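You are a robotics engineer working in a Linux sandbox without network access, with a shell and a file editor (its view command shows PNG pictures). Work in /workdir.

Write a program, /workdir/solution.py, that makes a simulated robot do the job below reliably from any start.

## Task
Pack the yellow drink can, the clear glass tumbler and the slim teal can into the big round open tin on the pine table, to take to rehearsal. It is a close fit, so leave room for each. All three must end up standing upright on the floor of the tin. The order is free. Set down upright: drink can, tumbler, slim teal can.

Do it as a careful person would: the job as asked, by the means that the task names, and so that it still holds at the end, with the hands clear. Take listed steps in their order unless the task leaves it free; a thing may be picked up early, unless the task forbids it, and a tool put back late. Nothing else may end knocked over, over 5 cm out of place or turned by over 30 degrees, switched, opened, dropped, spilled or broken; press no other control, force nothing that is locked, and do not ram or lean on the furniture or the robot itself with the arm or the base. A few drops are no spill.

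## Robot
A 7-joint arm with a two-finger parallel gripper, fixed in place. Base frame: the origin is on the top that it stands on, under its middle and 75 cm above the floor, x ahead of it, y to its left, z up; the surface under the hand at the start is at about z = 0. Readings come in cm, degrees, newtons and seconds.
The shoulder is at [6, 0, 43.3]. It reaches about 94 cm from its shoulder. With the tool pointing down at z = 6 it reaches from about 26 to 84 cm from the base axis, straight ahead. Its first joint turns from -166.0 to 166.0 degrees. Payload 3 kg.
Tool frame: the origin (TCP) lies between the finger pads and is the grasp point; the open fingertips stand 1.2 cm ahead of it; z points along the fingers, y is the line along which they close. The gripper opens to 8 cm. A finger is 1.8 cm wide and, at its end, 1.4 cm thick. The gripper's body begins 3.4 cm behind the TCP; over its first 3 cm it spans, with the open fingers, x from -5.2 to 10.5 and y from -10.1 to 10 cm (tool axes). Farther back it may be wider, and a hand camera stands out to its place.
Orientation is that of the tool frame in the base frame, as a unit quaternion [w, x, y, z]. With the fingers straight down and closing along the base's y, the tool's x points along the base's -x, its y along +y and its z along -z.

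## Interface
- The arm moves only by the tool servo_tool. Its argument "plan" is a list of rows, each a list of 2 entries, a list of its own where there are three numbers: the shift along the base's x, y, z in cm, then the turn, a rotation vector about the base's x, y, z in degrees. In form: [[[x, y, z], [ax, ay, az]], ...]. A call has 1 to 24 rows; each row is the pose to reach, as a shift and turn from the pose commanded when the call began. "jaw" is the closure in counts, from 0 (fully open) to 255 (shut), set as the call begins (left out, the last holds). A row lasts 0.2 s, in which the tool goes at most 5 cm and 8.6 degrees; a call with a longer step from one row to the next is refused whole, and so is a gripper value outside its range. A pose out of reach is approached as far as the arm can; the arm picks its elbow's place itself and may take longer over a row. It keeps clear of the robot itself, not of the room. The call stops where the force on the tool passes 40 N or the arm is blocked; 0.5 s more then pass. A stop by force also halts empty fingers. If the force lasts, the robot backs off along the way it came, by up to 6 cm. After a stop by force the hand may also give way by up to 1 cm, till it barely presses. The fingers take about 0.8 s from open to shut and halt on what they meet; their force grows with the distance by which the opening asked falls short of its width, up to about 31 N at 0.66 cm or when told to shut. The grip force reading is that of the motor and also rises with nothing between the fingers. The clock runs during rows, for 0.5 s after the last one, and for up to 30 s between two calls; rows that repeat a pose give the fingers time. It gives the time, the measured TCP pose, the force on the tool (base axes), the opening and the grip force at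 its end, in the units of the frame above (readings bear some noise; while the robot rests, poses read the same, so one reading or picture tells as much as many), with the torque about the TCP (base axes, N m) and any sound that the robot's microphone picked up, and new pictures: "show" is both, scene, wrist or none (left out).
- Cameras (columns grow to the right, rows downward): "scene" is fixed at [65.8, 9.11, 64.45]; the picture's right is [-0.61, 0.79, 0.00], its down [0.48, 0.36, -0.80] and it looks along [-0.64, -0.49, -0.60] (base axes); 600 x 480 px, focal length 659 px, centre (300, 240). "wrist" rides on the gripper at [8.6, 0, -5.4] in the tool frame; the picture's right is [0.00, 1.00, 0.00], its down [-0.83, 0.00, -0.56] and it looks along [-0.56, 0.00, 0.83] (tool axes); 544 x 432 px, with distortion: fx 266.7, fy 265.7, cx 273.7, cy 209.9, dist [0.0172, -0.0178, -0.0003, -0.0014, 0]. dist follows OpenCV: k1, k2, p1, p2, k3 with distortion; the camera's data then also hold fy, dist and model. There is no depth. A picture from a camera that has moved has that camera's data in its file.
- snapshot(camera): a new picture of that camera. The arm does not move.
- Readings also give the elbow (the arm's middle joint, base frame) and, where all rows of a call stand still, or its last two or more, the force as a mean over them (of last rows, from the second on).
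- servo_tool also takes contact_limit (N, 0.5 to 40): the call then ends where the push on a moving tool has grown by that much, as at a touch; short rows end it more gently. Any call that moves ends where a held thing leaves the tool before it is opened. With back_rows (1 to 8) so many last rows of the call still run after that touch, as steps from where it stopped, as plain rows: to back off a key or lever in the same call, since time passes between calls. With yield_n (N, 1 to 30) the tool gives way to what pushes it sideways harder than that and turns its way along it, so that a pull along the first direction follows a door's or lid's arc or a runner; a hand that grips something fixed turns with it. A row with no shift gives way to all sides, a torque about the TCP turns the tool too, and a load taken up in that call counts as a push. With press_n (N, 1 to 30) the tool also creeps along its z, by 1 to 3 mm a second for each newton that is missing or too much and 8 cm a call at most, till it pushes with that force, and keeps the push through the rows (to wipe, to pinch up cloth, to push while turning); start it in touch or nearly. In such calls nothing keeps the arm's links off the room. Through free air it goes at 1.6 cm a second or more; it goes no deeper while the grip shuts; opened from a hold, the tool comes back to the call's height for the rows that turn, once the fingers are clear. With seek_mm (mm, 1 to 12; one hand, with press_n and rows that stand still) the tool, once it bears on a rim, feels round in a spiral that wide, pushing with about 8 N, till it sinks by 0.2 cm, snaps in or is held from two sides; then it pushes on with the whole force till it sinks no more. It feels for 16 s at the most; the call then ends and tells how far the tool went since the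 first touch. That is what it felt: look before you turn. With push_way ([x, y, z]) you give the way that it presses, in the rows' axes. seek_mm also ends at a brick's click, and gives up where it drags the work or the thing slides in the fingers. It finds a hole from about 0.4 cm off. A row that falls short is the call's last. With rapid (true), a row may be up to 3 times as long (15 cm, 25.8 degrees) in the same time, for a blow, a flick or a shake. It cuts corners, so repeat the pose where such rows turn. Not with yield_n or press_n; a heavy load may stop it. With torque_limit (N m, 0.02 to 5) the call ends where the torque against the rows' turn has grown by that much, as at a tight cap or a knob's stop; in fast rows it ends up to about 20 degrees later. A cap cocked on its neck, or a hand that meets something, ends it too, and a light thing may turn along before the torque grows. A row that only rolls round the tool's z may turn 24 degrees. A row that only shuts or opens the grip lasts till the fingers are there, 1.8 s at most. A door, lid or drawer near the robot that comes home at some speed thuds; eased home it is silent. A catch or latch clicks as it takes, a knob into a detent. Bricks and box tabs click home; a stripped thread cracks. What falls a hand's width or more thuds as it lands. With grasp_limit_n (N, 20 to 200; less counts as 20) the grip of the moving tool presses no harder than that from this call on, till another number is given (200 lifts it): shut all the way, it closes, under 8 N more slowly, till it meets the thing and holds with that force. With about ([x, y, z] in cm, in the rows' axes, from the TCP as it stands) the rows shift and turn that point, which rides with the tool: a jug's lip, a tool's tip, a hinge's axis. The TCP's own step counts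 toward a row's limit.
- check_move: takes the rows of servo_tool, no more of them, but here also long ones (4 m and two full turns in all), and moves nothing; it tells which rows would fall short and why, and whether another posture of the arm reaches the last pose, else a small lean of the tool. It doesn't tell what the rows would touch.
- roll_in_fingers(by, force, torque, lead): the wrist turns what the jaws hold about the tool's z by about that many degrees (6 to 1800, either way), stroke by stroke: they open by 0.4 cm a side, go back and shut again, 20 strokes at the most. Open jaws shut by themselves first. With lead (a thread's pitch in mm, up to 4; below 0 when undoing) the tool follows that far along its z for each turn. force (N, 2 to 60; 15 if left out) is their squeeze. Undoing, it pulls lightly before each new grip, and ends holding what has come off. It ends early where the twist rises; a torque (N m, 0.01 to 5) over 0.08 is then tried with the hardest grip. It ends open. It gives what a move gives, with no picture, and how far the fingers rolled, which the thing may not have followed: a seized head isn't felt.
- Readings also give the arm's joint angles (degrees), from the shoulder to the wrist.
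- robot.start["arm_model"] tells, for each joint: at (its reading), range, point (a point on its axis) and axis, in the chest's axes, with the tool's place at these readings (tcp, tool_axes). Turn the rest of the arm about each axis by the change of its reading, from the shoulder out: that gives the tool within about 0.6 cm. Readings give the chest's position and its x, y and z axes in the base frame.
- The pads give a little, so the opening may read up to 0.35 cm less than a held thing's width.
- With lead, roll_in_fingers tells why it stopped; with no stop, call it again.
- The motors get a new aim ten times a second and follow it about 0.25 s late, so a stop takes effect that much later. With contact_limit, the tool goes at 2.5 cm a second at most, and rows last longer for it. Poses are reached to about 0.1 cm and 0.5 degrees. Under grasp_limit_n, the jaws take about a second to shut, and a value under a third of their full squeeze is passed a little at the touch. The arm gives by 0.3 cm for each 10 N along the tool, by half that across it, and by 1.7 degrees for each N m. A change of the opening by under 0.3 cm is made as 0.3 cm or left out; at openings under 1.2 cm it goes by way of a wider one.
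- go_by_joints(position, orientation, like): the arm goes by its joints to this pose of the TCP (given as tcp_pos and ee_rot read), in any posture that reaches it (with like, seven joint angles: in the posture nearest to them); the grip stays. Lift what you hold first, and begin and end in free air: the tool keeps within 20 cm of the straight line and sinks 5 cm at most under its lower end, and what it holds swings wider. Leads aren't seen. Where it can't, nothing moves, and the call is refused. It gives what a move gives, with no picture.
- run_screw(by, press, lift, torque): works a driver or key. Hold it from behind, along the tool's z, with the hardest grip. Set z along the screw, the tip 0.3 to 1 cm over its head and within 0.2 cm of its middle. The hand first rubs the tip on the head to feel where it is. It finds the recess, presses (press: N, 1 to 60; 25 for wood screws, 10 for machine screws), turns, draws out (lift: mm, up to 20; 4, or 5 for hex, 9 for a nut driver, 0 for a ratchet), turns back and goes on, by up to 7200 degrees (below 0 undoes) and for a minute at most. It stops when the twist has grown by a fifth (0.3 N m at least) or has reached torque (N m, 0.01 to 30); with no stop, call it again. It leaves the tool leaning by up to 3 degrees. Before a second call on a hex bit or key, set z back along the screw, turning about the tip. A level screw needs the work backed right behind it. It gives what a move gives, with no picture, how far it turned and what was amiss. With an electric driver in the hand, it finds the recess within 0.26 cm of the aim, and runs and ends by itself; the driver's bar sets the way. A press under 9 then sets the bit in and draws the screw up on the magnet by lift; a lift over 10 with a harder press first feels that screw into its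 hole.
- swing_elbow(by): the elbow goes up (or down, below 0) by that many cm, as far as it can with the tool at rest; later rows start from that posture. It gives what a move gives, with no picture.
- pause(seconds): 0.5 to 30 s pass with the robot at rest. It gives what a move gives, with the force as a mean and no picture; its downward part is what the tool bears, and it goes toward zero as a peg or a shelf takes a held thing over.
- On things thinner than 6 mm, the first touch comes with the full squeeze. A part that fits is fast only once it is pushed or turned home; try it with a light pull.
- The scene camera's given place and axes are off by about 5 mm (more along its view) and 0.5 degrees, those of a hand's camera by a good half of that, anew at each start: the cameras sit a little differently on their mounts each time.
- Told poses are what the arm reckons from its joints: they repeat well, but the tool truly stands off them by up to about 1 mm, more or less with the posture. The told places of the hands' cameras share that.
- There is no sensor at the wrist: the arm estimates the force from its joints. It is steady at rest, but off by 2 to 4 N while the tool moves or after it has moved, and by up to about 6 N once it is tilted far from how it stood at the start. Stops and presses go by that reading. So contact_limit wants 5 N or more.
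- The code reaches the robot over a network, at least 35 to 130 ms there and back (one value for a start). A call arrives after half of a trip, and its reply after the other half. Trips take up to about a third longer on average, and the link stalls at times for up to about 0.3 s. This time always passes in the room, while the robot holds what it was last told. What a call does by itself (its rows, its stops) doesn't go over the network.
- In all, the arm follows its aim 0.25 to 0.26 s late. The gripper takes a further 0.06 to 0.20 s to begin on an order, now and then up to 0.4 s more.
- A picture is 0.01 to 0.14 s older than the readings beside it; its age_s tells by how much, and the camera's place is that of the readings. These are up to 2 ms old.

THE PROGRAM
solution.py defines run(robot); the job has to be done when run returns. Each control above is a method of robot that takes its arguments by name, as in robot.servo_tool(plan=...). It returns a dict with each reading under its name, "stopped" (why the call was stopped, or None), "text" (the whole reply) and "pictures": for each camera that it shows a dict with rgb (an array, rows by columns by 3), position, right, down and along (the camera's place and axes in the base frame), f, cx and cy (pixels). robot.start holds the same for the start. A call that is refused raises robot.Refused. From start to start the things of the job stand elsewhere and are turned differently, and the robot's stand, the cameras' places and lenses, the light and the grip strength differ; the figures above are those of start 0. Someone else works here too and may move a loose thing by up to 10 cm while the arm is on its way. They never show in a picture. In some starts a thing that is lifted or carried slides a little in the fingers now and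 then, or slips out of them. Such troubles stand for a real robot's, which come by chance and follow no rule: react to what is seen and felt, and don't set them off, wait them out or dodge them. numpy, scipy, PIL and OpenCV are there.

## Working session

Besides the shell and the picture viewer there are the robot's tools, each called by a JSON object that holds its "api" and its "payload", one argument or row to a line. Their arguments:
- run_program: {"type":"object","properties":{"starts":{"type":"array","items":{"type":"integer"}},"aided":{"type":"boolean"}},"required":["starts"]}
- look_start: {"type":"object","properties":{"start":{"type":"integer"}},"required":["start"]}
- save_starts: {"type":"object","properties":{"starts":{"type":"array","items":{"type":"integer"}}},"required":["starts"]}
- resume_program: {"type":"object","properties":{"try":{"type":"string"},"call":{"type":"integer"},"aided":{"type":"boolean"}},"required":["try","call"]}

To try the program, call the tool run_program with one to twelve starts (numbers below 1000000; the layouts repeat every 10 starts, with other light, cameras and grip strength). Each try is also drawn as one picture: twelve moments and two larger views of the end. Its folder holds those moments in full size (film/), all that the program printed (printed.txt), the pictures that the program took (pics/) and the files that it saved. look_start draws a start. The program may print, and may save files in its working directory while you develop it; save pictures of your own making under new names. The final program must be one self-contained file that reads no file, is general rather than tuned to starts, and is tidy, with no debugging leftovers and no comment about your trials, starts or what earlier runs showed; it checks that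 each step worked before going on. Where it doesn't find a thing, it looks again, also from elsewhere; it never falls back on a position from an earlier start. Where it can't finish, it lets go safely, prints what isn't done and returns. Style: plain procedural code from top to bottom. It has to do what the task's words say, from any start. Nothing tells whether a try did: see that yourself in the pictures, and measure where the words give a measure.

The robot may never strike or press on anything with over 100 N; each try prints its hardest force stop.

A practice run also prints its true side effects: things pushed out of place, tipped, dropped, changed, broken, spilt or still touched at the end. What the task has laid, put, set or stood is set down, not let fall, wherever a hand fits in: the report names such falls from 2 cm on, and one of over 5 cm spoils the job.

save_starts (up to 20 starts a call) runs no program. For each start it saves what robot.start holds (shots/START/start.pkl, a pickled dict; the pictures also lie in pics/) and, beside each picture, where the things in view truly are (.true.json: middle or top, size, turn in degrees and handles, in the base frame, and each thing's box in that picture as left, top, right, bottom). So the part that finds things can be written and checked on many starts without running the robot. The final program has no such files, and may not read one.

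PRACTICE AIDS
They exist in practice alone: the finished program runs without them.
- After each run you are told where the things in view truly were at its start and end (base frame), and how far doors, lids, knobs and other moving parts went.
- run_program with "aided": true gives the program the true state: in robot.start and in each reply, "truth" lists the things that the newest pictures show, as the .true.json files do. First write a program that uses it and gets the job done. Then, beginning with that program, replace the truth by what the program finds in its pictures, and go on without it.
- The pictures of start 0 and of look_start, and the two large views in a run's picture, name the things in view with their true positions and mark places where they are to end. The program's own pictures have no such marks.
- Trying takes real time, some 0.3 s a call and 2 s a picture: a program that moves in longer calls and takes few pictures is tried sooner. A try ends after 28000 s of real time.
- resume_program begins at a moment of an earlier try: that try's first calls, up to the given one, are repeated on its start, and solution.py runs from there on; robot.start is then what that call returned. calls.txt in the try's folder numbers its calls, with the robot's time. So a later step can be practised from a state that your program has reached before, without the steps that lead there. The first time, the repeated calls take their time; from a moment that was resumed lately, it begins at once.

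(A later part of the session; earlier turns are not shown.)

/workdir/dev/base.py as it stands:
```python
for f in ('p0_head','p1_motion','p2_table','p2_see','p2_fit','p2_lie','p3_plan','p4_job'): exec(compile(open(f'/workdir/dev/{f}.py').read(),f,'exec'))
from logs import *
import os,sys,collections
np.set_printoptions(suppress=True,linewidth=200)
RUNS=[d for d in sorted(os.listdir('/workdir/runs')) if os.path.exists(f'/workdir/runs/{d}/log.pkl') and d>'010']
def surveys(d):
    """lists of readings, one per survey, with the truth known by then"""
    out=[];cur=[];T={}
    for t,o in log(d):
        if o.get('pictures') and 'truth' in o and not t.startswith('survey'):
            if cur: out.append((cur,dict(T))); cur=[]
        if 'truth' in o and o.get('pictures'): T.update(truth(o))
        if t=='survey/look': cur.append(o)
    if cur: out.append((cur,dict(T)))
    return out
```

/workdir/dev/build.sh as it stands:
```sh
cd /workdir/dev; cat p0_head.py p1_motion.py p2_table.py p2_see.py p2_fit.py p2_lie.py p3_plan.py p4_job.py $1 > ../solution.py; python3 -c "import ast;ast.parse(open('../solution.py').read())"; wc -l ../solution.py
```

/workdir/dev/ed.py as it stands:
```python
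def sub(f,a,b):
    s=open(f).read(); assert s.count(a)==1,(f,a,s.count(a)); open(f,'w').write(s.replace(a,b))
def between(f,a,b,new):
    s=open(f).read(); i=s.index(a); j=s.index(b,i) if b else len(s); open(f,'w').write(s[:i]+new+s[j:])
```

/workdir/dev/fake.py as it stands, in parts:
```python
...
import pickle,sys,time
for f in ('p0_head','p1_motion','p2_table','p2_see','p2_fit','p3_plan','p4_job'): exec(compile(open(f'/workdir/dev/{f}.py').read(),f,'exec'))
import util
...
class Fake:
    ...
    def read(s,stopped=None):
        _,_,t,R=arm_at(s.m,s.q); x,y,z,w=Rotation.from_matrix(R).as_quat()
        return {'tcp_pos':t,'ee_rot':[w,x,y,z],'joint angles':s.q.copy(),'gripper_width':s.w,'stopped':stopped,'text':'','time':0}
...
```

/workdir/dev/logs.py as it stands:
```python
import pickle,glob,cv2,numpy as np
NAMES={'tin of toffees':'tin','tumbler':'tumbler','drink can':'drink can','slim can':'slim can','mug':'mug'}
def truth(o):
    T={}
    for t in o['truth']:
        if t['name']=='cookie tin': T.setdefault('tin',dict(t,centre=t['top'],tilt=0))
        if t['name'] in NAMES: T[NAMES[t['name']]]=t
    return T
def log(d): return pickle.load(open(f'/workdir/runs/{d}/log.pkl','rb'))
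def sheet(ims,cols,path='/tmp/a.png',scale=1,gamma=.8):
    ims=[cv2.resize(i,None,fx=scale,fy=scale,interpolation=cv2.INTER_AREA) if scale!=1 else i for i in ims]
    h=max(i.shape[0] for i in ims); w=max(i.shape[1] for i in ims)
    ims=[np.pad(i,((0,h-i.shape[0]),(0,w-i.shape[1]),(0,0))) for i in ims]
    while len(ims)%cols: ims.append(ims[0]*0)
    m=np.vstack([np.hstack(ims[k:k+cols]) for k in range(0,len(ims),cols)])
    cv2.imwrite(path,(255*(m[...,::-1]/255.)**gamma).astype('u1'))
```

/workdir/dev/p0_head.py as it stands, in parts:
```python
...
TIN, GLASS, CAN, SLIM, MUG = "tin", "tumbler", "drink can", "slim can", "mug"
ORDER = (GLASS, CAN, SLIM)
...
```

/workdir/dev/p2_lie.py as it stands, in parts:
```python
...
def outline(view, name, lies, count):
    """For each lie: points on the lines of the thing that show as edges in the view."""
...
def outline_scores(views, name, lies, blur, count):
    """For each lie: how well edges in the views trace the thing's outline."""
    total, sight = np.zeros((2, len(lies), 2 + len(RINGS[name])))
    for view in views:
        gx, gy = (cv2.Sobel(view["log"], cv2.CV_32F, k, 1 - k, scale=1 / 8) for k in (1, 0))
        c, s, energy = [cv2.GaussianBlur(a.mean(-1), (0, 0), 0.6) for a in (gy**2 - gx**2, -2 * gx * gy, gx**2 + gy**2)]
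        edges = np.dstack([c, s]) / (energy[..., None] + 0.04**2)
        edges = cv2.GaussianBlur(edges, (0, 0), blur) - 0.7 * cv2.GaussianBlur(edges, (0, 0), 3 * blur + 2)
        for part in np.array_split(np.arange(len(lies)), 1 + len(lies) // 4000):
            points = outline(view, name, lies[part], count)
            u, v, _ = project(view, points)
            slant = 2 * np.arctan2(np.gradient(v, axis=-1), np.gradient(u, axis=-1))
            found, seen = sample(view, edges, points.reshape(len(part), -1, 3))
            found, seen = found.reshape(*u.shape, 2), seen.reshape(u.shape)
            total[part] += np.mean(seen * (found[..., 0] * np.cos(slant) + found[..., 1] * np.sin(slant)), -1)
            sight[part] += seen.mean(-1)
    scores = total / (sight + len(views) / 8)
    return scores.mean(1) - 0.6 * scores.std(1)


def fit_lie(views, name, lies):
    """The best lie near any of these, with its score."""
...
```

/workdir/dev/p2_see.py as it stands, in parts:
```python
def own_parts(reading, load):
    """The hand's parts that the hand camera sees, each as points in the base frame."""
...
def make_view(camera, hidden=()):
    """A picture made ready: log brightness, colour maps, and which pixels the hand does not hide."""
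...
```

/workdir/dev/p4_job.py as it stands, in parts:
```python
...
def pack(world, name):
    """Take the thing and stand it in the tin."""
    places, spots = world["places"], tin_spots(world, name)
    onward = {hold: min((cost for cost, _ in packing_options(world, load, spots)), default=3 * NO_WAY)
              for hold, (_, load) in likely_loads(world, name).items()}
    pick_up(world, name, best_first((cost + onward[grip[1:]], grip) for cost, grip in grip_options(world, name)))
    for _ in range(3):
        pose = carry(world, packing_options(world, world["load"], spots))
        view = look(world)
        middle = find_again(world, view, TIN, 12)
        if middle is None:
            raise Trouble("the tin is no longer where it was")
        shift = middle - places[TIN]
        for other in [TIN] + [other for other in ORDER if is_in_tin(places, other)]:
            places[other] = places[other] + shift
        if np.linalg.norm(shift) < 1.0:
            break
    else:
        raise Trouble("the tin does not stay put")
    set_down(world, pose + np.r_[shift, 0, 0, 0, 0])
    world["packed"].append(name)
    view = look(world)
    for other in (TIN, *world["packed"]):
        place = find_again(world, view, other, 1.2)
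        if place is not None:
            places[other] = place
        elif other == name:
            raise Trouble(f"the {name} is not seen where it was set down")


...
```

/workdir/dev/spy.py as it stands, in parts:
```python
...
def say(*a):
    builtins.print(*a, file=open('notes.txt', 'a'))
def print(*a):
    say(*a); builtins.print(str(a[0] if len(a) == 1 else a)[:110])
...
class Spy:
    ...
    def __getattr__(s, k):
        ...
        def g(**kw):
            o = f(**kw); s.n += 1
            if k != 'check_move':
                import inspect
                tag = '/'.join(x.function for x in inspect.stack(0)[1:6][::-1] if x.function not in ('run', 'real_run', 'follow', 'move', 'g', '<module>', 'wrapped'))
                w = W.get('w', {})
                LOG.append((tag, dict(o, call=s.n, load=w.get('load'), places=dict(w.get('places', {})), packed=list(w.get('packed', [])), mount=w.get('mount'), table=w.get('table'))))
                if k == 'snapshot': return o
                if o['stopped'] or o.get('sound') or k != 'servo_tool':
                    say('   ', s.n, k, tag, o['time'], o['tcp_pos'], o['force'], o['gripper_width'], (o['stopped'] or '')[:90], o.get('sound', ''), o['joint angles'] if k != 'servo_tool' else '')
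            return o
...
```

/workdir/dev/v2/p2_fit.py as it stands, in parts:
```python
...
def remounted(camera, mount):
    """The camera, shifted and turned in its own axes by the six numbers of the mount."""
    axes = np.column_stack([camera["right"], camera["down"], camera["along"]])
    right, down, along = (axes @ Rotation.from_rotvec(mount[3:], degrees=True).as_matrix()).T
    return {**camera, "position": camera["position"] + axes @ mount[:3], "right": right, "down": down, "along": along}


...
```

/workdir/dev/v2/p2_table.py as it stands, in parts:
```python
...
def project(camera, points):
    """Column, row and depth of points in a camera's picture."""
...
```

```bash
cd /workdir/runs; cut -c1-250 032_start104/notes.txt
```

```text
    7 go_by_joints survey/straighten_arm 147.7 [31.83, 19.45, 34.0] [0.2, -0.9, 2.2] 7.97   [37.5, -9.7, 1.5, 142.1, -3.1, 82.0, -4.4]
survey [] call 30 t 173.9 cpu 15.9 [29.0, 22.3, 37.0, 130.0, 36.0, -0.1] w 7.97 [42.0, -30.0, 19.0, 159.0, -27.0, 65.0, -57.0]
   places {'tin': [57.0, 30.8], 'mug': [91.5, 53.4]} [] [-0.01  0.18  0.15 -0.07 -0.06 -0.05] {'slim can': [47.2, 46.2, 115.0], 'drink can': [37.6, 37.7, 68.5], 'tumbler': [24.2, 31.7, 153.5]}
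REFIT 0.15461542046694982 [ 0.6  0.  -4. ] (-35, 0, -1, 100) [ 24.8  31.7 149.5]
    42 servo_tool stand_up/set_down 219.4 [20.93, 32.92, 8.27] [1.1, 0.3, -1.1] 0.53 stopped in row 5: the force on the tool changed by as much as was asked; the commanded pos  
    43 servo_tool stand_up/set_down 220.6 [20.92, 32.9, 8.28] [1.5, 0.8, -2.3] 0.53 stopped in row 3: the force on the tool changed by as much as was asked; the commanded pos  
set_down [] call 45 t 223.8 cpu 0.0 [21.0, 32.9, 22.3, 251.4, -35.0, -3.7] w 2.44 [-2.0, 30.0, 69.0, 137.0, -31.0, 74.0, -159.0]
stand_up ['tumbler'] call 45 t 223.8 cpu 6.2 [21.0, 32.9, 22.3, 251.4, -35.0, -3.7] w 2.44 [-2.0, 30.0, 69.0, 137.0, -31.0, 74.0, -159.0]
pick_up ['tumbler'] call 52 t 240.0 cpu 0.1 [28.1, 30.7, 6.7, 79.3, 0.0, -3.6] w 0.49 [40.0, 31.0, 6.0, 151.0, -29.0, 0.0, -5.0]
carry [] call 59 t 247.4 cpu 0.9 [59.8, 32.6, 16.0, 54.3, 0.1, -3.5] w 0.48 [13.0, 39.0, 18.0, 107.0, -14.0, 38.0, -16.0]
    63 servo_tool pack/set_down 256.2 [59.81, 32.53, 7.15] [-0.9, 1.1, -0.8] 0.48 stopped in row 12: the force on the tool changed by as much as was asked; the commanded po  
    64 servo_tool pack/set_down 257.6 [59.81, 32.48, 7.14] [-0.9, 0.1, -0.4] 0.49 stopped in row 4: the force on the tool changed by as much as was asked; the commanded pos  
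set_down [] call 66 t 260.9 cpu 0.0 [59.8, 32.5, 21.1, 54.3, 0.1, -3.5] w 2.38 [12.0, 33.0, 20.0, 108.0, -11.0, 42.0, -17.0]
stand_up ['drink can'] call 78 t 263.3 cpu 7.0 [59.8, 32.5, 21.1, 54.3, 0.1, -3.5] w 7.99 [12.0, 33.0, 20.0, 108.0, -11.0, 42.0, -17.0]
Trying again: no way to stand the drink can up
let_go [] call 79 t 272.4 cpu 0.0 [59.8, 32.5, 21.1, 54.3, 0.1, -3.5] w 7.99 [12.0, 33.0, 20.0, 108.0, -11.0, 42.0, -17.0]
    83 go_by_joints survey/straighten_arm 277.6 [32.04, 19.24, 34.07] [0.5, 0.5, 0.0] 7.99   [36.4, -9.6, 2.2, 141.9, -3.5, 82.2, -5.0]
survey [] call 106 t 303.9 cpu 11.9 [29.2, 22.1, 37.0, 130.3, 36.0, -0.1] w 7.99 [41.0, -31.0, 19.0, 159.0, -27.0, 64.0, -58.0]
   places {'tin': [57.0, 30.9], 'mug': [91.3, 53.5], 'tumbler': [56.8, 34.6]} ['tumbler'] [ 0.04  0.19  0.23 -0.04 -0.08 -0.01] {'slim can': [47.2, 46.2, 115.5], 'drink can': [37.6, 37.7, 68.0]}
stand_up ['drink can'] call 107 t 316.1 cpu 5.2 [29.2, 22.1, 37.0, 130.3, 36.0, -0.1] w 7.99 [41.0, -31.0, 19.0, 159.0, -27.0, 64.0, -58.0]
Trying again: no way to stand the drink can up
let_go [] call 108 t 322.2 cpu 0.0 [29.2, 22.1, 37.0, 130.3, 36.0, -0.1] w 7.99 [41.0, -31.0, 19.0, 159.0, -27.0, 64.0, -58.0]
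survey [] call 134 t 352.9 cpu 11.2 [29.1, 22.0, 37.0, 130.2, 35.9, -0.2] w 7.99 [32.0, -33.0, 29.0, 160.0, -22.0, 62.0, -63.0]
   places {'tin': [57.0, 30.8], 'mug': [91.5, 53.3], 'tumbler': [56.8, 34.6]} ['tumbler'] [ 0.04  0.2   0.24 -0.07 -0.1   0.  ] {'slim can': [47.2, 46.2, 115.5], 'drink can': [37.6, 37.7, 69.0]}
stand_up ['drink can'] call 135 t 364.5 cpu 7.6 [29.1, 22.0, 37.0, 130.2, 35.9, -0.2] w 7.99 [32.0, -33.0, 29.0, 160.0, -22.0, 62.0, -63.0]
Trying again: no way to stand the drink can up
let_go [] call 136 t 372.9 cpu 0.0 [29.1, 22.0, 37.0, 130.2, 35.9, -0.2] w 7.99 [32.0, -33.0, 29.0, 160.0, -22.0, 62.0, -63.0]
    140 go_by_joints survey/straighten_arm 378.8 [32.01, 19.27, 34.08] [-1.7, 0.8, 1.6] 7.99   [36.3, -9.3, 2.5, 141.6, -3.5, 82.7, -5.0]
survey [] call 163 t 404.9 cpu 12.4 [29.2, 22.1, 37.0, 130.4, 36.0, -0.2] w 7.99 [41.0, -31.0, 20.0, 159.0, -27.0, 64.0, -58.0]
   places {'tin': [57.0, 30.8], 'mug': [91.4, 53.3], 'tumbler': [56.8, 34.5]} ['tumbler'] [ 0.06  0.2   0.24 -0.04 -0.14  0.01] {'slim can': [47.2, 46.2, 115.0], 'drink can': [37.6, 37.7, 69.0]}
REFIT 0.11552814389425989 [ 0.5 -0.1 -5. ] (-45, 0, 0, -100) [ 47.7  46.1 110. ]
    174 servo_tool stand_up/set_down 446.9 [47.45, 46.13, 11.7] [1.7, 1.4, 1.7] 5.24 stopped in row 5: the force on the tool changed by as much as was asked; the commanded pos  
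    175 servo_tool stand_up/set_down 448.2 [47.45, 46.12, 11.71] [1.9, 2.8, -0.7] 5.24 stopped in row 3: the force on the tool changed by as much as was asked; the commanded pos  
set_down [] call 177 t 451.5 cpu 0.0 [47.5, 46.1, 25.6, 13.0, -44.6, 0.2] w 7.03 [111.0, 44.0, -57.0, 132.0, 16.0, -6.0, 42.0]
stand_up ['slim can'] call 177 t 451.5 cpu 7.7 [47.5, 46.1, 25.6, 13.0, -44.6, 0.2] w 7.03 [111.0, 44.0, -57.0, 132.0, 16.0, -6.0, 42.0]
pick_up ['slim can'] call 183 t 462.5 cpu 0.1 [47.6, 46.0, 11.0, 68.4, 0.2, -0.1] w 5.22 [43.0, 42.0, 4.0, 109.0, -6.0, 30.0, -16.0]
carry [] call 189 t 467.8 cpu 0.8 [52.5, 28.3, 22.3, 66.5, 0.0, -0.2] w 5.22 [27.0, 18.0, 4.0, 129.0, -2.0, 33.0, -34.0]
    193 servo_tool pack/set_down 477.1 [52.5, 28.33, 11.42] [-0.6, 1.0, -1.4] 5.22 stopped in row 12: the force on the tool changed by as much as was asked; the commanded po  
    194 servo_tool pack/set_down 478.4 [52.56, 28.31, 11.42] [-1.0, 0.7, 0.0] 5.22 stopped in row 3: the force on the tool changed by as much as was asked; the commanded pos  
set_down [] call 196 t 481.7 cpu 0.0 [52.5, 28.4, 25.4, 66.4, 0.6, 0.0] w 7.01 [26.0, 15.0, 5.0, 128.0, -3.0, 38.0, -33.0]
survey [] call 223 t 512.5 cpu 9.1 [29.2, 22.2, 37.0, 129.8, 36.1, 0.1] w 7.99 [37.0, -32.0, 23.0, 159.0, -25.0, 64.0, -59.0]
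   places {'tin': [57.0, 30.9], 'slim can': [52.6, 28.3], 'mug': [91.5, 53.3], 'tumbler': [56.8, 34.6]} ['tumbler', 'slim can'] [ 0.05  0.25  0.18 -0.01 -0.12  0.07] {'drink can': [37.6, 37.7, 68.5]}
Not done: the drink can does not stand in the tin.
```

View /workdir/runs/032_start104/film.png

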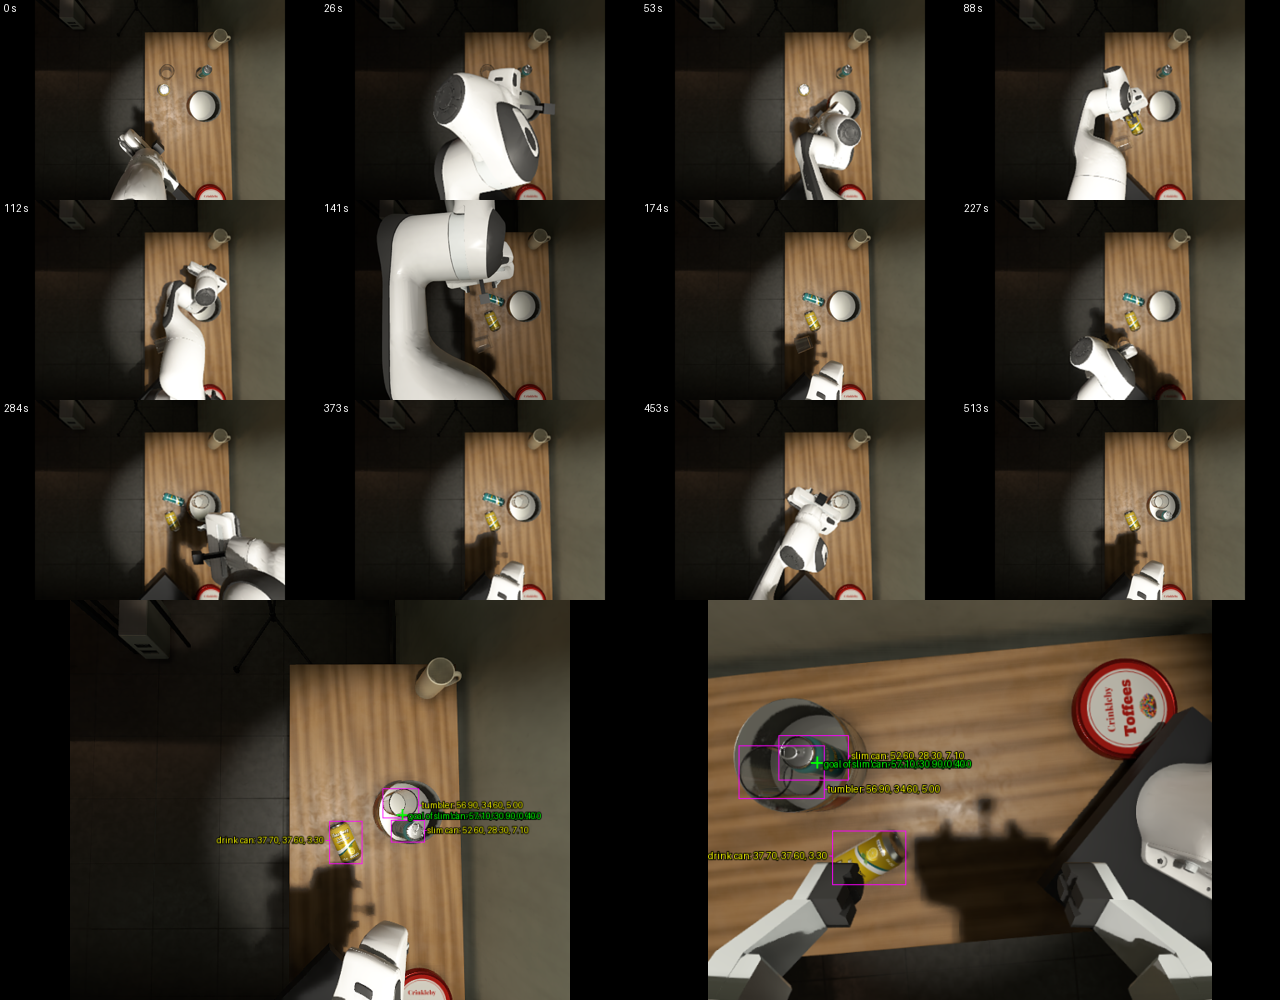

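```bash
cd /workdir/dev; python3 - <<'E'
from ed import *
sub('spy.py',"""            if k != 'check_move':
""","""            if k == 'check_move' and 'fall short' in o['text']: say('    check', s.n, o['text'][:330].replace(chr(10), ' '))
            if k != 'check_move':
""")
E
python3 - <<'E'
exec(open('/workdir/dev/base.py').read())
L=log('032_start104'); ims=[]
lies={GLASS:[24.2,31.7,153.5],SLIM:[47.2,46.2,115.]}
for (t,o),name in zip([x for x in L if x[0].endswith('stand_up/look')],(GLASS,SLIM)):
    v=remounted(make_view(o['pictures']['wrist'],own_parts(o,None)),o['mount'])
    im=v['rgb'].copy(); im[v['free']==0]//=2
    P=outline(v,name,np.array([lies[name]]),10).reshape(-1,3); u,w,_=project(v,P)
    for a,b in zip(u,w): cv2.circle(im,(int(a),int(b)),1,(0,255,0),-1)
    ims.append(im)
    print([outline_scores([v],name,np.array([lies[name]]),b,16).round(2) for b in (0.4,1,2,3)])
sheet(ims,2,scale=1.5)
E
```

```text
[array([-0.03]), array([-0.04]), array([0.01]), array([0.08])]
[array([0.15]), array([0.15]), array([0.15]), array([0.15])]
```

View /tmp/a.png

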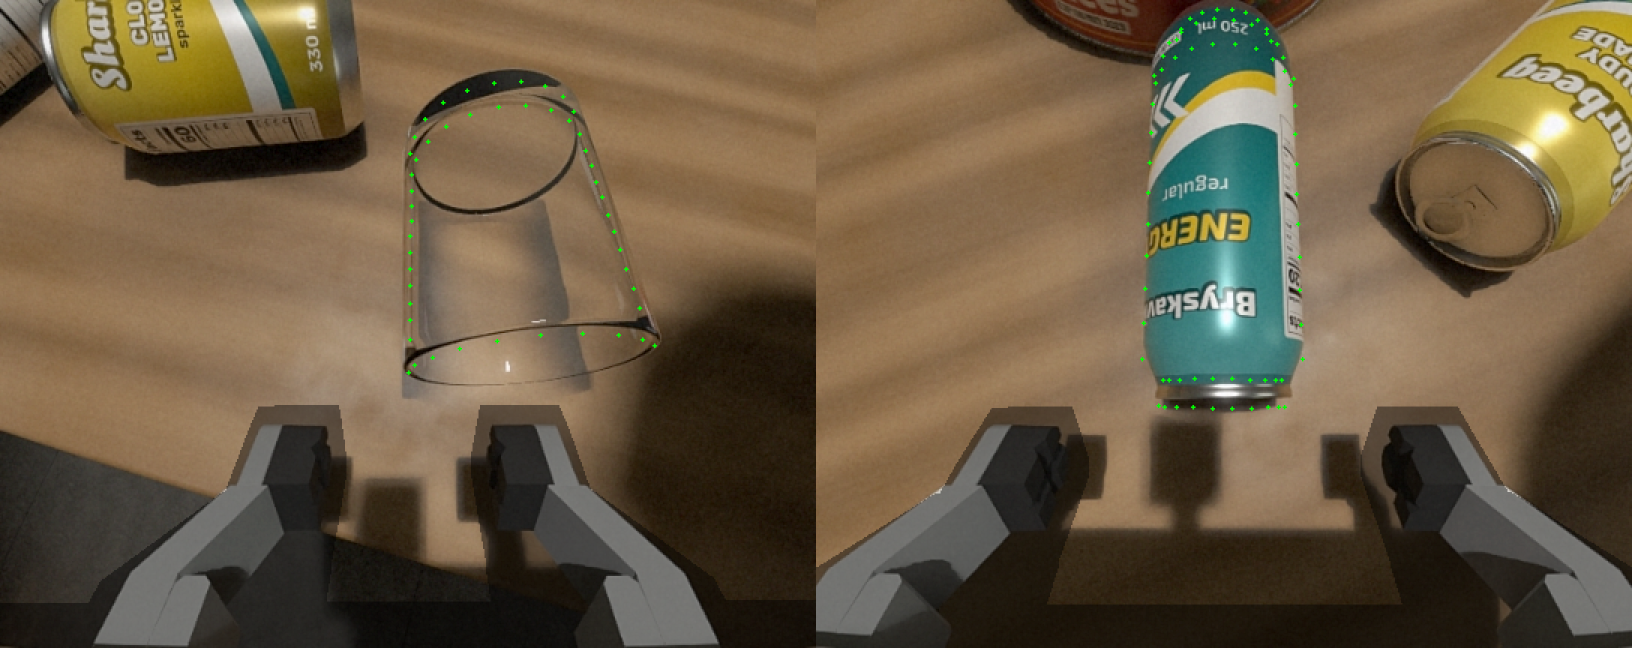

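```bash
cd /workdir/dev; python3 - <<'E'
from ed import *
sub('p2_lie.py','''        edges = cv2.GaussianBlur(edges, (0, 0), blur) - 0.7 * cv2.GaussianBlur(edges, (0, 0), 3 * blur + 2)
''','''        zoom = 42 / view["position"][2]
        fine, coarse = (cv2.GaussianBlur(edges, (0, 0), zoom * width) for width in (blur, 3 * blur + 2))
        edges = fine - 0.7 * coarse
''')
sub('p4_job.py','''    world["packed"].append(name)
''','''    world["packed"].append(name)
    world["refusals"] = dict.fromkeys(ORDER, 0)
''')
E
python3 - <<'E'
exec(open('/workdir/dev/base.py').read())
L=log('032_start104'); ims=[]
lies={GLASS:[24.2,31.7,153.5],SLIM:[47.2,46.2,115.]}
for (t,o),name in zip([x for x in L if x[0].endswith('stand_up/look')],(GLASS,SLIM)):
    v=remounted(make_view(o['pictures']['wrist'],own_parts(o,None)),o['mount'])
    for off in ([0,0,0],[.5,.5,4],[-.6,.4,-4],[3,2,0],[-2,-3,20],[6,6,0]):
        l,s=fit_lie([v],name,np.array([lies[name]])+off); print(name,off,(l-lies[name]).round(1),round(s,2))
E
sh build.sh spy.py
```

```text
tumbler [0, 0, 0] [ 0.5 -0.   2.5] 0.29
tumbler [0.5, 0.5, 4] [ 0.5 -0.1  3. ] 0.3
tumbler [-0.6, 0.4, -4] [ 0.5 -0.1  2.5] 0.28
tumbler [3, 2, 0] [ 2.5  1.2 -4. ] 0.04
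tumbler [-2, -3, 20] [-1.2 -3.1 14.5] 0.02
tumbler [6, 6, 0] [6.6 5.  7. ] 0.05
slim can [0, 0, 0] [ 0.1 -0.2  1.5] 0.24
slim can [0.5, 0.5, 4] [ 0.1 -0.2  0.5] 0.26
slim can [-0.6, 0.4, -4] [ 0.1 -0.2  0.5] 0.26
slim can [3, 2, 0] [ 3.   2.  12.5] 0.08
slim can [-2, -3, 20] [-1.5 -1.8 28.5] 0.07
slim can [6, 6, 0] [ 5.8  7.4 -8.5] 0.0
1204 ../solution.py
```

{"api": "resume_program", "payload": {
  "try": "031_start105",
  "call": 87,
  "aided": true
}}

```text
start 105: the program ran to its end; ended at 515 s after 208 calls; force stops 0; side effects: none; picture: runs/033_start105/film.png
truly, at the start (base frame, cm): drink can middle [25.1, 35.4, 5.8], turned -34.0 degrees; cookie tin top [36.1, 7.7, 0.4], turned 98.0 degrees; tumbler middle [47.9, 54.8, 4.6], turned -132.0 degrees; slim can middle [70.4, 56.1, 6.7], turned -45.0 degrees; tin of toffees middle [36.1, 7.7, 3.8], turned 98.0 degrees
truly, at the end (base frame, cm): drink can middle [38.3, 4.0, 6.2], turned 162.0 degrees; cookie tin top [36.1, 7.7, 0.4], turned 98.0 degrees; tumbler middle [36.3, 11.0, 5.0], turned -129.0 degrees; slim can middle [31.5, 5.2, 7.1], turned 127.0 degrees; tin of toffees middle [36.1, 7.7, 3.8], turned 98.0 degrees
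Trying again: the slim can slipped out
```

{"api": "resume_program", "payload": {
  "try": "031_start108",
  "call": 90,
  "aided": true
}}

```text
start 108: the program ran to its end; ended at 393 s after 162 calls; force stops 0; side effects: none; picture: runs/034_start108/film.png
truly, at the start (base frame, cm): drink can middle [41.7, 50.4, 5.8], turned -162.0 degrees; cookie tin top [42.5, 13.9, 0.4], turned 74.0 degrees; tumbler middle [48.0, 35.6, 4.6], turned 127.0 degrees; slim can middle [55.1, 28.7, 6.7], turned -45.0 degrees; tin of toffees middle [42.5, 13.9, 3.8], turned 74.0 degrees
truly, at the end (base frame, cm): drink can middle [44.8, 17.5, 6.2], turned -124.0 degrees; tumbler middle [42.2, 10.1, 5.0], turned 86.0 degrees; slim can middle [38.0, 16.1, 7.1], turned 98.0 degrees; tin of toffees middle [42.5, 13.9, 3.8], turned 74.0 degrees
```

```bash
cd /workdir/runs; for d in 033_* 034_*; do echo == $d; grep -v "pack/set_down\|^carry\|^set_down\|^pick_up\|^let_go" $d/notes.txt | cut -c1-330; done
```

```text
== 033_start105
    7 go_by_joints survey/straighten_arm 139.2 [36.23, 15.49, 33.99] [1.0, 1.5, 0.8] 7.99   [23.7, -7.7, 8.2, 140.0, -7.7, 81.3, -12.1]
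survey [] call 30 t 165.5 cpu 14.7 [33.4, 18.3, 36.9, 132.4, 36.4, -0.1] w 7.99 [30.0, -34.0, 21.0, 162.0, -30.0, 57.0, -67.0]
   places {'tin': [36.3, 7.9], 'mug': [85.3, 40.2]} [] [-0.02  0.21 -0.58 -0.09  0.11 -0.14] {'slim can': [40.1, 29.1, 148.5], 'drink can': [60.0, 14.0, 104.0], 'tumbler': [57.6, 43.7, 121.0]}
REFIT 0.30261966657463485 [-0.1 -0.1  0. ] (-41, 0, 1, -50) [ 57.5  43.6 121. ]
    40 servo_tool stand_up/set_down 201.3 [54.12, 44.85, 8.64] [0.9, -2.0, -0.8] 0.54 stopped in row 6: the force on the tool changed by as much as was asked; the commanded pos  
    41 servo_tool stand_up/set_down 202.7 [54.12, 44.87, 8.63] [0.8, -1.7, -1.9] 0.54 stopped in row 4: the force on the tool changed by as much as was asked; the commanded pos  
stand_up ['tumbler'] call 43 t 205.9 cpu 2.3 [54.1, 44.8, 22.6, 71.6, -41.0, 3.9] w 2.43 [6.0, 40.0, 28.0, 120.0, -46.0, -12.0, 1.0]
REFIT 0.33806128389727774 [ 0.1  0.  -1.5] (65, -18, 0, -50) [ 60.1  14.  102.5]
    76 servo_tool stand_up/set_down 268.3 [60.13, 13.96, 10.42] [-0.8, -1.5, -3.1] 6.51 stopped in row 4: the force on the tool changed by as much as was asked; the commanded pos  
stand_up ['drink can'] call 78 t 271.6 cpu 3.3 [60.0, 14.0, 24.4, -144.8, 65.0, 0.2] w 7.99 [-124.0, -22.0, 135.0, 140.0, 146.0, 50.0, 29.0]
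REFIT 0.376861663748345 [ 0.1 -0.1 -1.5] (75, 0, 0, 100) [ 40.2  28.9 147. ]
    110 servo_tool stand_up/set_down 347.0 [40.2, 28.99, 11.06] [1.3, 1.0, -0.1] 5.24 stopped in row 6: the force on the tool changed by as much as was asked; the commanded pos  
    111 servo_tool stand_up/set_down 348.3 [40.16, 29.01, 11.06] [0.4, 1.0, 0.3] 5.24 stopped in row 3: the force on the tool changed by as much as was asked; the commanded pos  
stand_up ['slim can'] call 113 t 351.6 cpu 10.1 [40.1, 29.0, 25.1, 67.3, 74.8, 0.4] w 7.02 [-94.0, -55.0, 135.0, 94.0, 0.0, 112.0, -36.0]
    122 servo_tool pack/carry 366.7 [32.52, 12.32, 24.58] [1.0, 1.7, 0.3] 0.78 stopped in row 15: the held thing left the tool; the commanded pose is now the measured on  
Trying again: the slim can slipped out
    127 go_by_joints survey/straighten_arm 375.2 [36.98, 14.24, 34.1] [1.0, 1.2, 1.7] 7.97   [20.3, -7.6, 9.3, 139.7, -7.9, 81.6, -12.6]
survey [] call 150 t 401.4 cpu 8.2 [34.2, 17.1, 37.0, 130.2, 35.8, -0.0] w 7.97 [27.0, -34.0, 21.0, 163.0, -30.0, 56.0, -68.0]
   places {'tin': [36.3, 7.8], 'drink can': [38.5, 4.1], 'mug': [85.5, 40.3], 'tumbler': [36.4, 11.1]} ['tumbler', 'drink can'] [ 0.03  0.21 -0.88 -0.14  0.03 -0.26] {'slim can': [29.4, 24.5, 111.0]}
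REFIT 0.26522583990162685 [ 0.  -0.1  0. ] (-35, 0, 0, 100) [ 29.4  24.4 111. ]
    161 servo_tool stand_up/set_down 440.4 [29.37, 24.49, 11.63] [1.4, 1.0, -1.6] 5.27 stopped in row 5: the force on the tool changed by as much as was asked; the commanded pos  
    162 servo_tool stand_up/set_down 441.6 [29.37, 24.48, 11.65] [1.8, 0.8, -2.5] 5.27 stopped in row 3: the force on the tool changed by as much as was asked; the commanded pos  
stand_up ['slim can'] call 164 t 444.9 cpu 10.8 [29.4, 24.5, 25.6, 211.3, -34.7, 0.0] w 6.97 [-44.0, 38.0, 86.0, 142.0, -27.0, 75.0, -142.0]
    185 go_by_joints survey/straighten_arm 487.4 [36.97, 14.18, 33.96] [-0.2, 0.2, 0.2] 7.99   [20.6, -7.3, 8.8, 139.7, -7.8, 81.5, -12.5]
survey [] call 208 t 514.4 cpu 4.0 [34.2, 17.0, 36.9, 130.1, 36.1, -0.2] w 7.99 [27.0, -34.0, 21.0, 163.0, -30.0, 56.0, -68.0]
   places {'tin': [36.2, 7.8], 'drink can': [38.5, 4.2], 'slim can': [31.6, 5.3], 'mug': [85.4, 40.3], 'tumbler': [36.4, 11.1]} ['tumbler', 'drink can', 'slim can'] [-0.05  0.18 -0.85 -0.16  0.13 -0.26] {}
== 034_start108
survey [] call 29 t 160.7 cpu 16.1 [29.9, 21.4, 37.0, 130.2, 36.1, -0.1] w 8.0 [34.0, -33.0, 25.0, 160.0, -25.0, 62.0, -62.0]
   places {'tin': [42.5, 13.8], 'mug': [86.1, 47.6]} [] [ 0.2   0.03 -0.09  0.03  0.01  0.28] {'slim can': [60.5, 24.1, 84.0], 'drink can': [43.3, 43.6, 127.0], 'tumbler': [25.8, 30.3, 38.0]}
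    check 31 would fall short: row 22, 23, 24 (row 22: the arm would meet the robot's body; short by 0.3 cm and 9.0 degrees; another posture of the arm reaches the last pose)
    check 32 would fall short: row 23, 24 (row 23: the arm would meet the robot's body; short by 2.8 cm and 6.0 degrees; another posture of the arm reaches the last pose)
    check 33 would fall short: row 22, 23, 24 (row 22: the arm would meet the robot's body; short by 0.1 cm and 5.0 degrees; another posture of the arm reaches the last pose)
    check 34 would fall short: row 22, 23, 24 (row 22: the arm would meet the robot's body; short by 0.2 cm and 12.0 degrees; another posture of the arm reaches the last pose)
    check 35 would fall short: row 23, 24 (row 23: the arm would meet the robot's body; short by 2.1 cm and 7.0 degrees; another posture of the arm reaches the last pose)
    check 36 would fall short: row 23, 24 (row 23: the arm would meet the robot's body; short by 5.4 cm and 7.0 degrees; another posture of the arm reaches the last pose)
REFIT 0.22953651073090423 [ 0.  -0.5 -2.5] (-35, 0, 1, -50) [25.8 29.8 35.5]
    46 servo_tool stand_up/set_down 210.8 [26.61, 33.69, 8.39] [-2.3, 3.0, -1.7] 0.52 stopped in row 5: the force on the tool changed by as much as was asked; the commanded pos  
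    47 servo_tool stand_up/set_down 211.8 [26.62, 33.7, 8.4] [-2.2, 3.4, -1.5] 0.52 stopped in row 2: the force on the tool changed by as much as was asked; the commanded pos  
stand_up ['tumbler'] call 49 t 214.6 cpu 13.8 [26.6, 33.7, 13.2, -13.0, -34.9, 3.5] w 2.44 [132.0, 38.0, -56.0, 154.0, -21.0, 10.0, 116.0]
REFIT 0.28851059082479324 [ 0.1 -0.1  0. ] (-35, 0, 0, 0) [ 43.4  43.5 127. ]
    80 servo_tool stand_up/set_down 267.4 [43.28, 43.7, 10.03] [0.8, -2.4, -1.7] 6.5 stopped in row 5: the force on the tool changed by as much as was asked; the commanded pos  
    81 servo_tool stand_up/set_down 268.7 [43.29, 43.63, 10.01] [2.0, -1.8, -3.3] 6.5 stopped in row 4: the force on the tool changed by as much as was asked; the commanded pos  
stand_up ['drink can'] call 83 t 271.9 cpu 1.1 [43.4, 43.7, 24.0, 127.0, -35.0, -0.0] w 8.0 [-16.0, 40.0, 59.0, 125.0, 3.0, 32.0, -93.0]
REFIT 0.2435185588636819 [ 0.  -0.4  1. ] (-45, 0, 0, -100) [60.5 23.7 85. ]
    114 servo_tool stand_up/set_down 324.6 [60.47, 23.88, 11.3] [-1.7, 0.2, 0.0] 5.22 stopped in row 8: the force on the tool changed by as much as was asked; the commanded pos  
    115 servo_tool stand_up/set_down 325.9 [60.49, 23.88, 11.31] [-3.2, 1.5, -1.4] 5.22 stopped in row 4: the force on the tool changed by as much as was asked; the commanded pos  
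stand_up ['slim can'] call 117 t 329.0 cpu 2.5 [60.5, 23.9, 25.2, -16.1, -44.9, -0.0] w 7.02 [95.0, 50.0, -58.0, 132.0, 51.0, -2.0, 20.0]
survey [] call 162 t 392.9 cpu 3.8 [29.8, 21.4, 37.0, 130.4, 35.7, 0.0] w 7.97 [46.0, -31.0, 13.0, 160.0, -31.0, 65.0, -57.0]
   places {'tin': [42.5, 13.8], 'drink can': [44.9, 17.5], 'slim can': [37.9, 16.2], 'mug': [86.0, 47.6], 'tumbler': [42.2, 9.9]} ['tumbler', 'drink can', 'slim can'] [ 0.15  0.   -0.02 -0.03  0.14  0.3 ] {}
```

```bash
cd /workdir/dev; sed -i "s/'p2_fit',/'p2_fit','p2_lie',/" fake.py; cat f9.py; cat f4.py | head -70
```

```text
"""the ten layouts with one thing shifted by up to 10 cm"""
import sys
A=sys.argv[1:]; src=open('f4.py').read().split("if __name__")[0]; exec(src)
import glob,json
LAY={}
for i in range(60):
    LAY.setdefault(i%10,{}).update(world_for(i)[1])
def random_layout(w,rng):
    tb=w['table']; P=dict(LAY[CURI[0]%10])
    n=(GLASS,CAN,SLIM,TIN)[rng.integers(4)]
    while True:
        p=P[n]+rng.uniform(6,10)*heading(rng.uniform(0,360))
        pl=np.linalg.norm(np.maximum(np.maximum(PLINTH[0]-p,p-PLINTH[1]),0))
        if pl>RADIUS[n]+.3 and wall_gap(tb,p)>RADIUS[n]+1 and edge_gap(tb,p)>RADIUS[n]+1 and all(np.linalg.norm(p-P[o])>RADIUS[o]+RADIUS[n]+.5 for o in P if o!=n): P[n]=p; CURI[1]=n; return P
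CURI=[0,0]
if not A:
    for k,P in LAY.items():
        tb=world_for(k)[0]['table']; print(k,{n:(round(float(np.linalg.norm(p-SHOULDER[:2]))),round(float(wall_gap(tb,p))),round(float(edge_gap(tb,p)))) for n,p in P.items()})
else:
  for seed in range(int(A[0]),int(A[1])):
    CURI[0]=seed%60; r=trial(seed%60,seed)
    if r[0]<3 or r[1] or r[2]: print(seed,CURI[1],r,flush=True)
"""planner test on the saved and on random layouts"""
exec(open('fake.py').read())
def stations(w,S):
    miss=[]; table=w['table']; direction=azimuth(SHOULDER[:2]+table['along']); side=np.sign(heading(direction+90)@table['out'])
    for k,(distance,back,z,yaw,lean) in enumerate(S):
        f=reachable(w,[[np.array([*table_spot(table,distance,back),z,direction+side*yaw,lean,0])]])
        if f: move(w,f[0][1]+f[0][2],4.)
        else: miss.append(k)
        if f and len(miss)==k and abs(w['reading']['joint angles'][2])>20: straighten_arm(w,here(w))
    if len(miss)==len(S): straighten_arm(w,station_pose(table,*S[0]))
    return miss
def look(w,show=None): return None
def find_again(w,view,name,search): return w['places'][name]
def holds(w): return bool(w["load"])
_so=set_opening
def set_opening(w,o):
    w['robot'].hold={GLASS:.4,CAN:6.5,SLIM:5.25}[CUR[0]] if o==0 else None
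    return _so(w,o)
def set_down(w,pose):
    load=w['load']; move(w,[np.r_[pose[:2],here(w)[2],pose[3:]],pose],2); set_opening(w,RELEASE[load['name']]); w['load']=None
    w['places'][load['name']]=in_base(here(w),load['top'][None])[0,0,:2]
    INFO.append('%s y%.0f l%.0f'%(load['name'][:2],pose[3]-azimuth(pose),pose[4])); move(w,upwards(here(w),14),2.5)
_fo=follow
def follow(w,path,step,**k):
    if w['load'] and len(path)>3: INFO.append('h%.1f'%hazard(w,path))
    return _fo(w,path,step,**k)
def random_layout(w,rng):
    tb=w['table']; P={MUG:table_spot(tb,93,rng.choice([9,45]))}
    for n in (TIN,GLASS,CAN,SLIM):
        while True:
            p=table_spot(tb,rng.uniform(8,88),rng.uniform(RADIUS[n]+1.5,54-RADIUS[n]-1.5)); r=np.linalg.norm(p-SHOULDER[:2])
            pl=np.linalg.norm(np.maximum(np.maximum(PLINTH[0]-p,p-PLINTH[1]),0))
            if (32<r<68 if n==TIN else 17<r<(86 if n==SLIM else 82)) and pl>RADIUS[n]+.3 and all(np.linalg.norm(p-P[o])>RADIUS[o]+RADIUS[n]+2 for o in P): P[n]=p; break
    return P
CUR=[None]
_pu=pick_up
def pick_up(w,name,o):
    CUR[0]=name; return _pu(w,name,o)
import io,contextlib
def trial(i,seed=None):
    global INFO
    INFO=[]; w,P=world_for(i); w['refusals']=dict.fromkeys(ORDER,0); tb=w['table']
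    tb['bare']=np.array([table_spot(tb,d,b) for d in range(25,90,3) for b in range(9,46,3)])
    if seed is not None: P=random_layout(w,np.random.default_rng(seed))
    if not all(n in P for n in (TIN,*ORDER)): return None
    t=time.time()
    with contextlib.redirect_stdout(io.StringIO()):
        m=stations(w,STATIONS[0]+(STATIONS[1] if seed is None else ())); w['places']=dict(P); tr=[]
        for _ in range(8):
            name=next_thing(w)
            if not name: break
            try: make_way(w,name); pack(w,name)
            except Trouble as e:
                tr.append(str(e))
                try: park(w) if holds(w) else let_go(w)
                except Trouble as e: tr.append('FREE '+str(e)); break
                stations(w,STATIONS[0])
    return len(w['packed']),m,tr,' '.join(INFO),'%.1fs'%(time.time()-t),{n:(round(float(np.linalg.norm(p-SHOULDER[:2]))),round(float(wall_gap(tb,p)))) for n,p in P.items() if n!=MUG}
if __name__=='__main__':
  if len(sys.argv)<2:
    for i in range(20):
        r=trial(i); print(i,r and r[:5])
  else:
    for seed in range(int(sys.argv[1]),int(sys.argv[2])):
        r=trial(seed%60,seed)
        if r[0]<3 or r[1] or r[2]: print(seed,r)
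```

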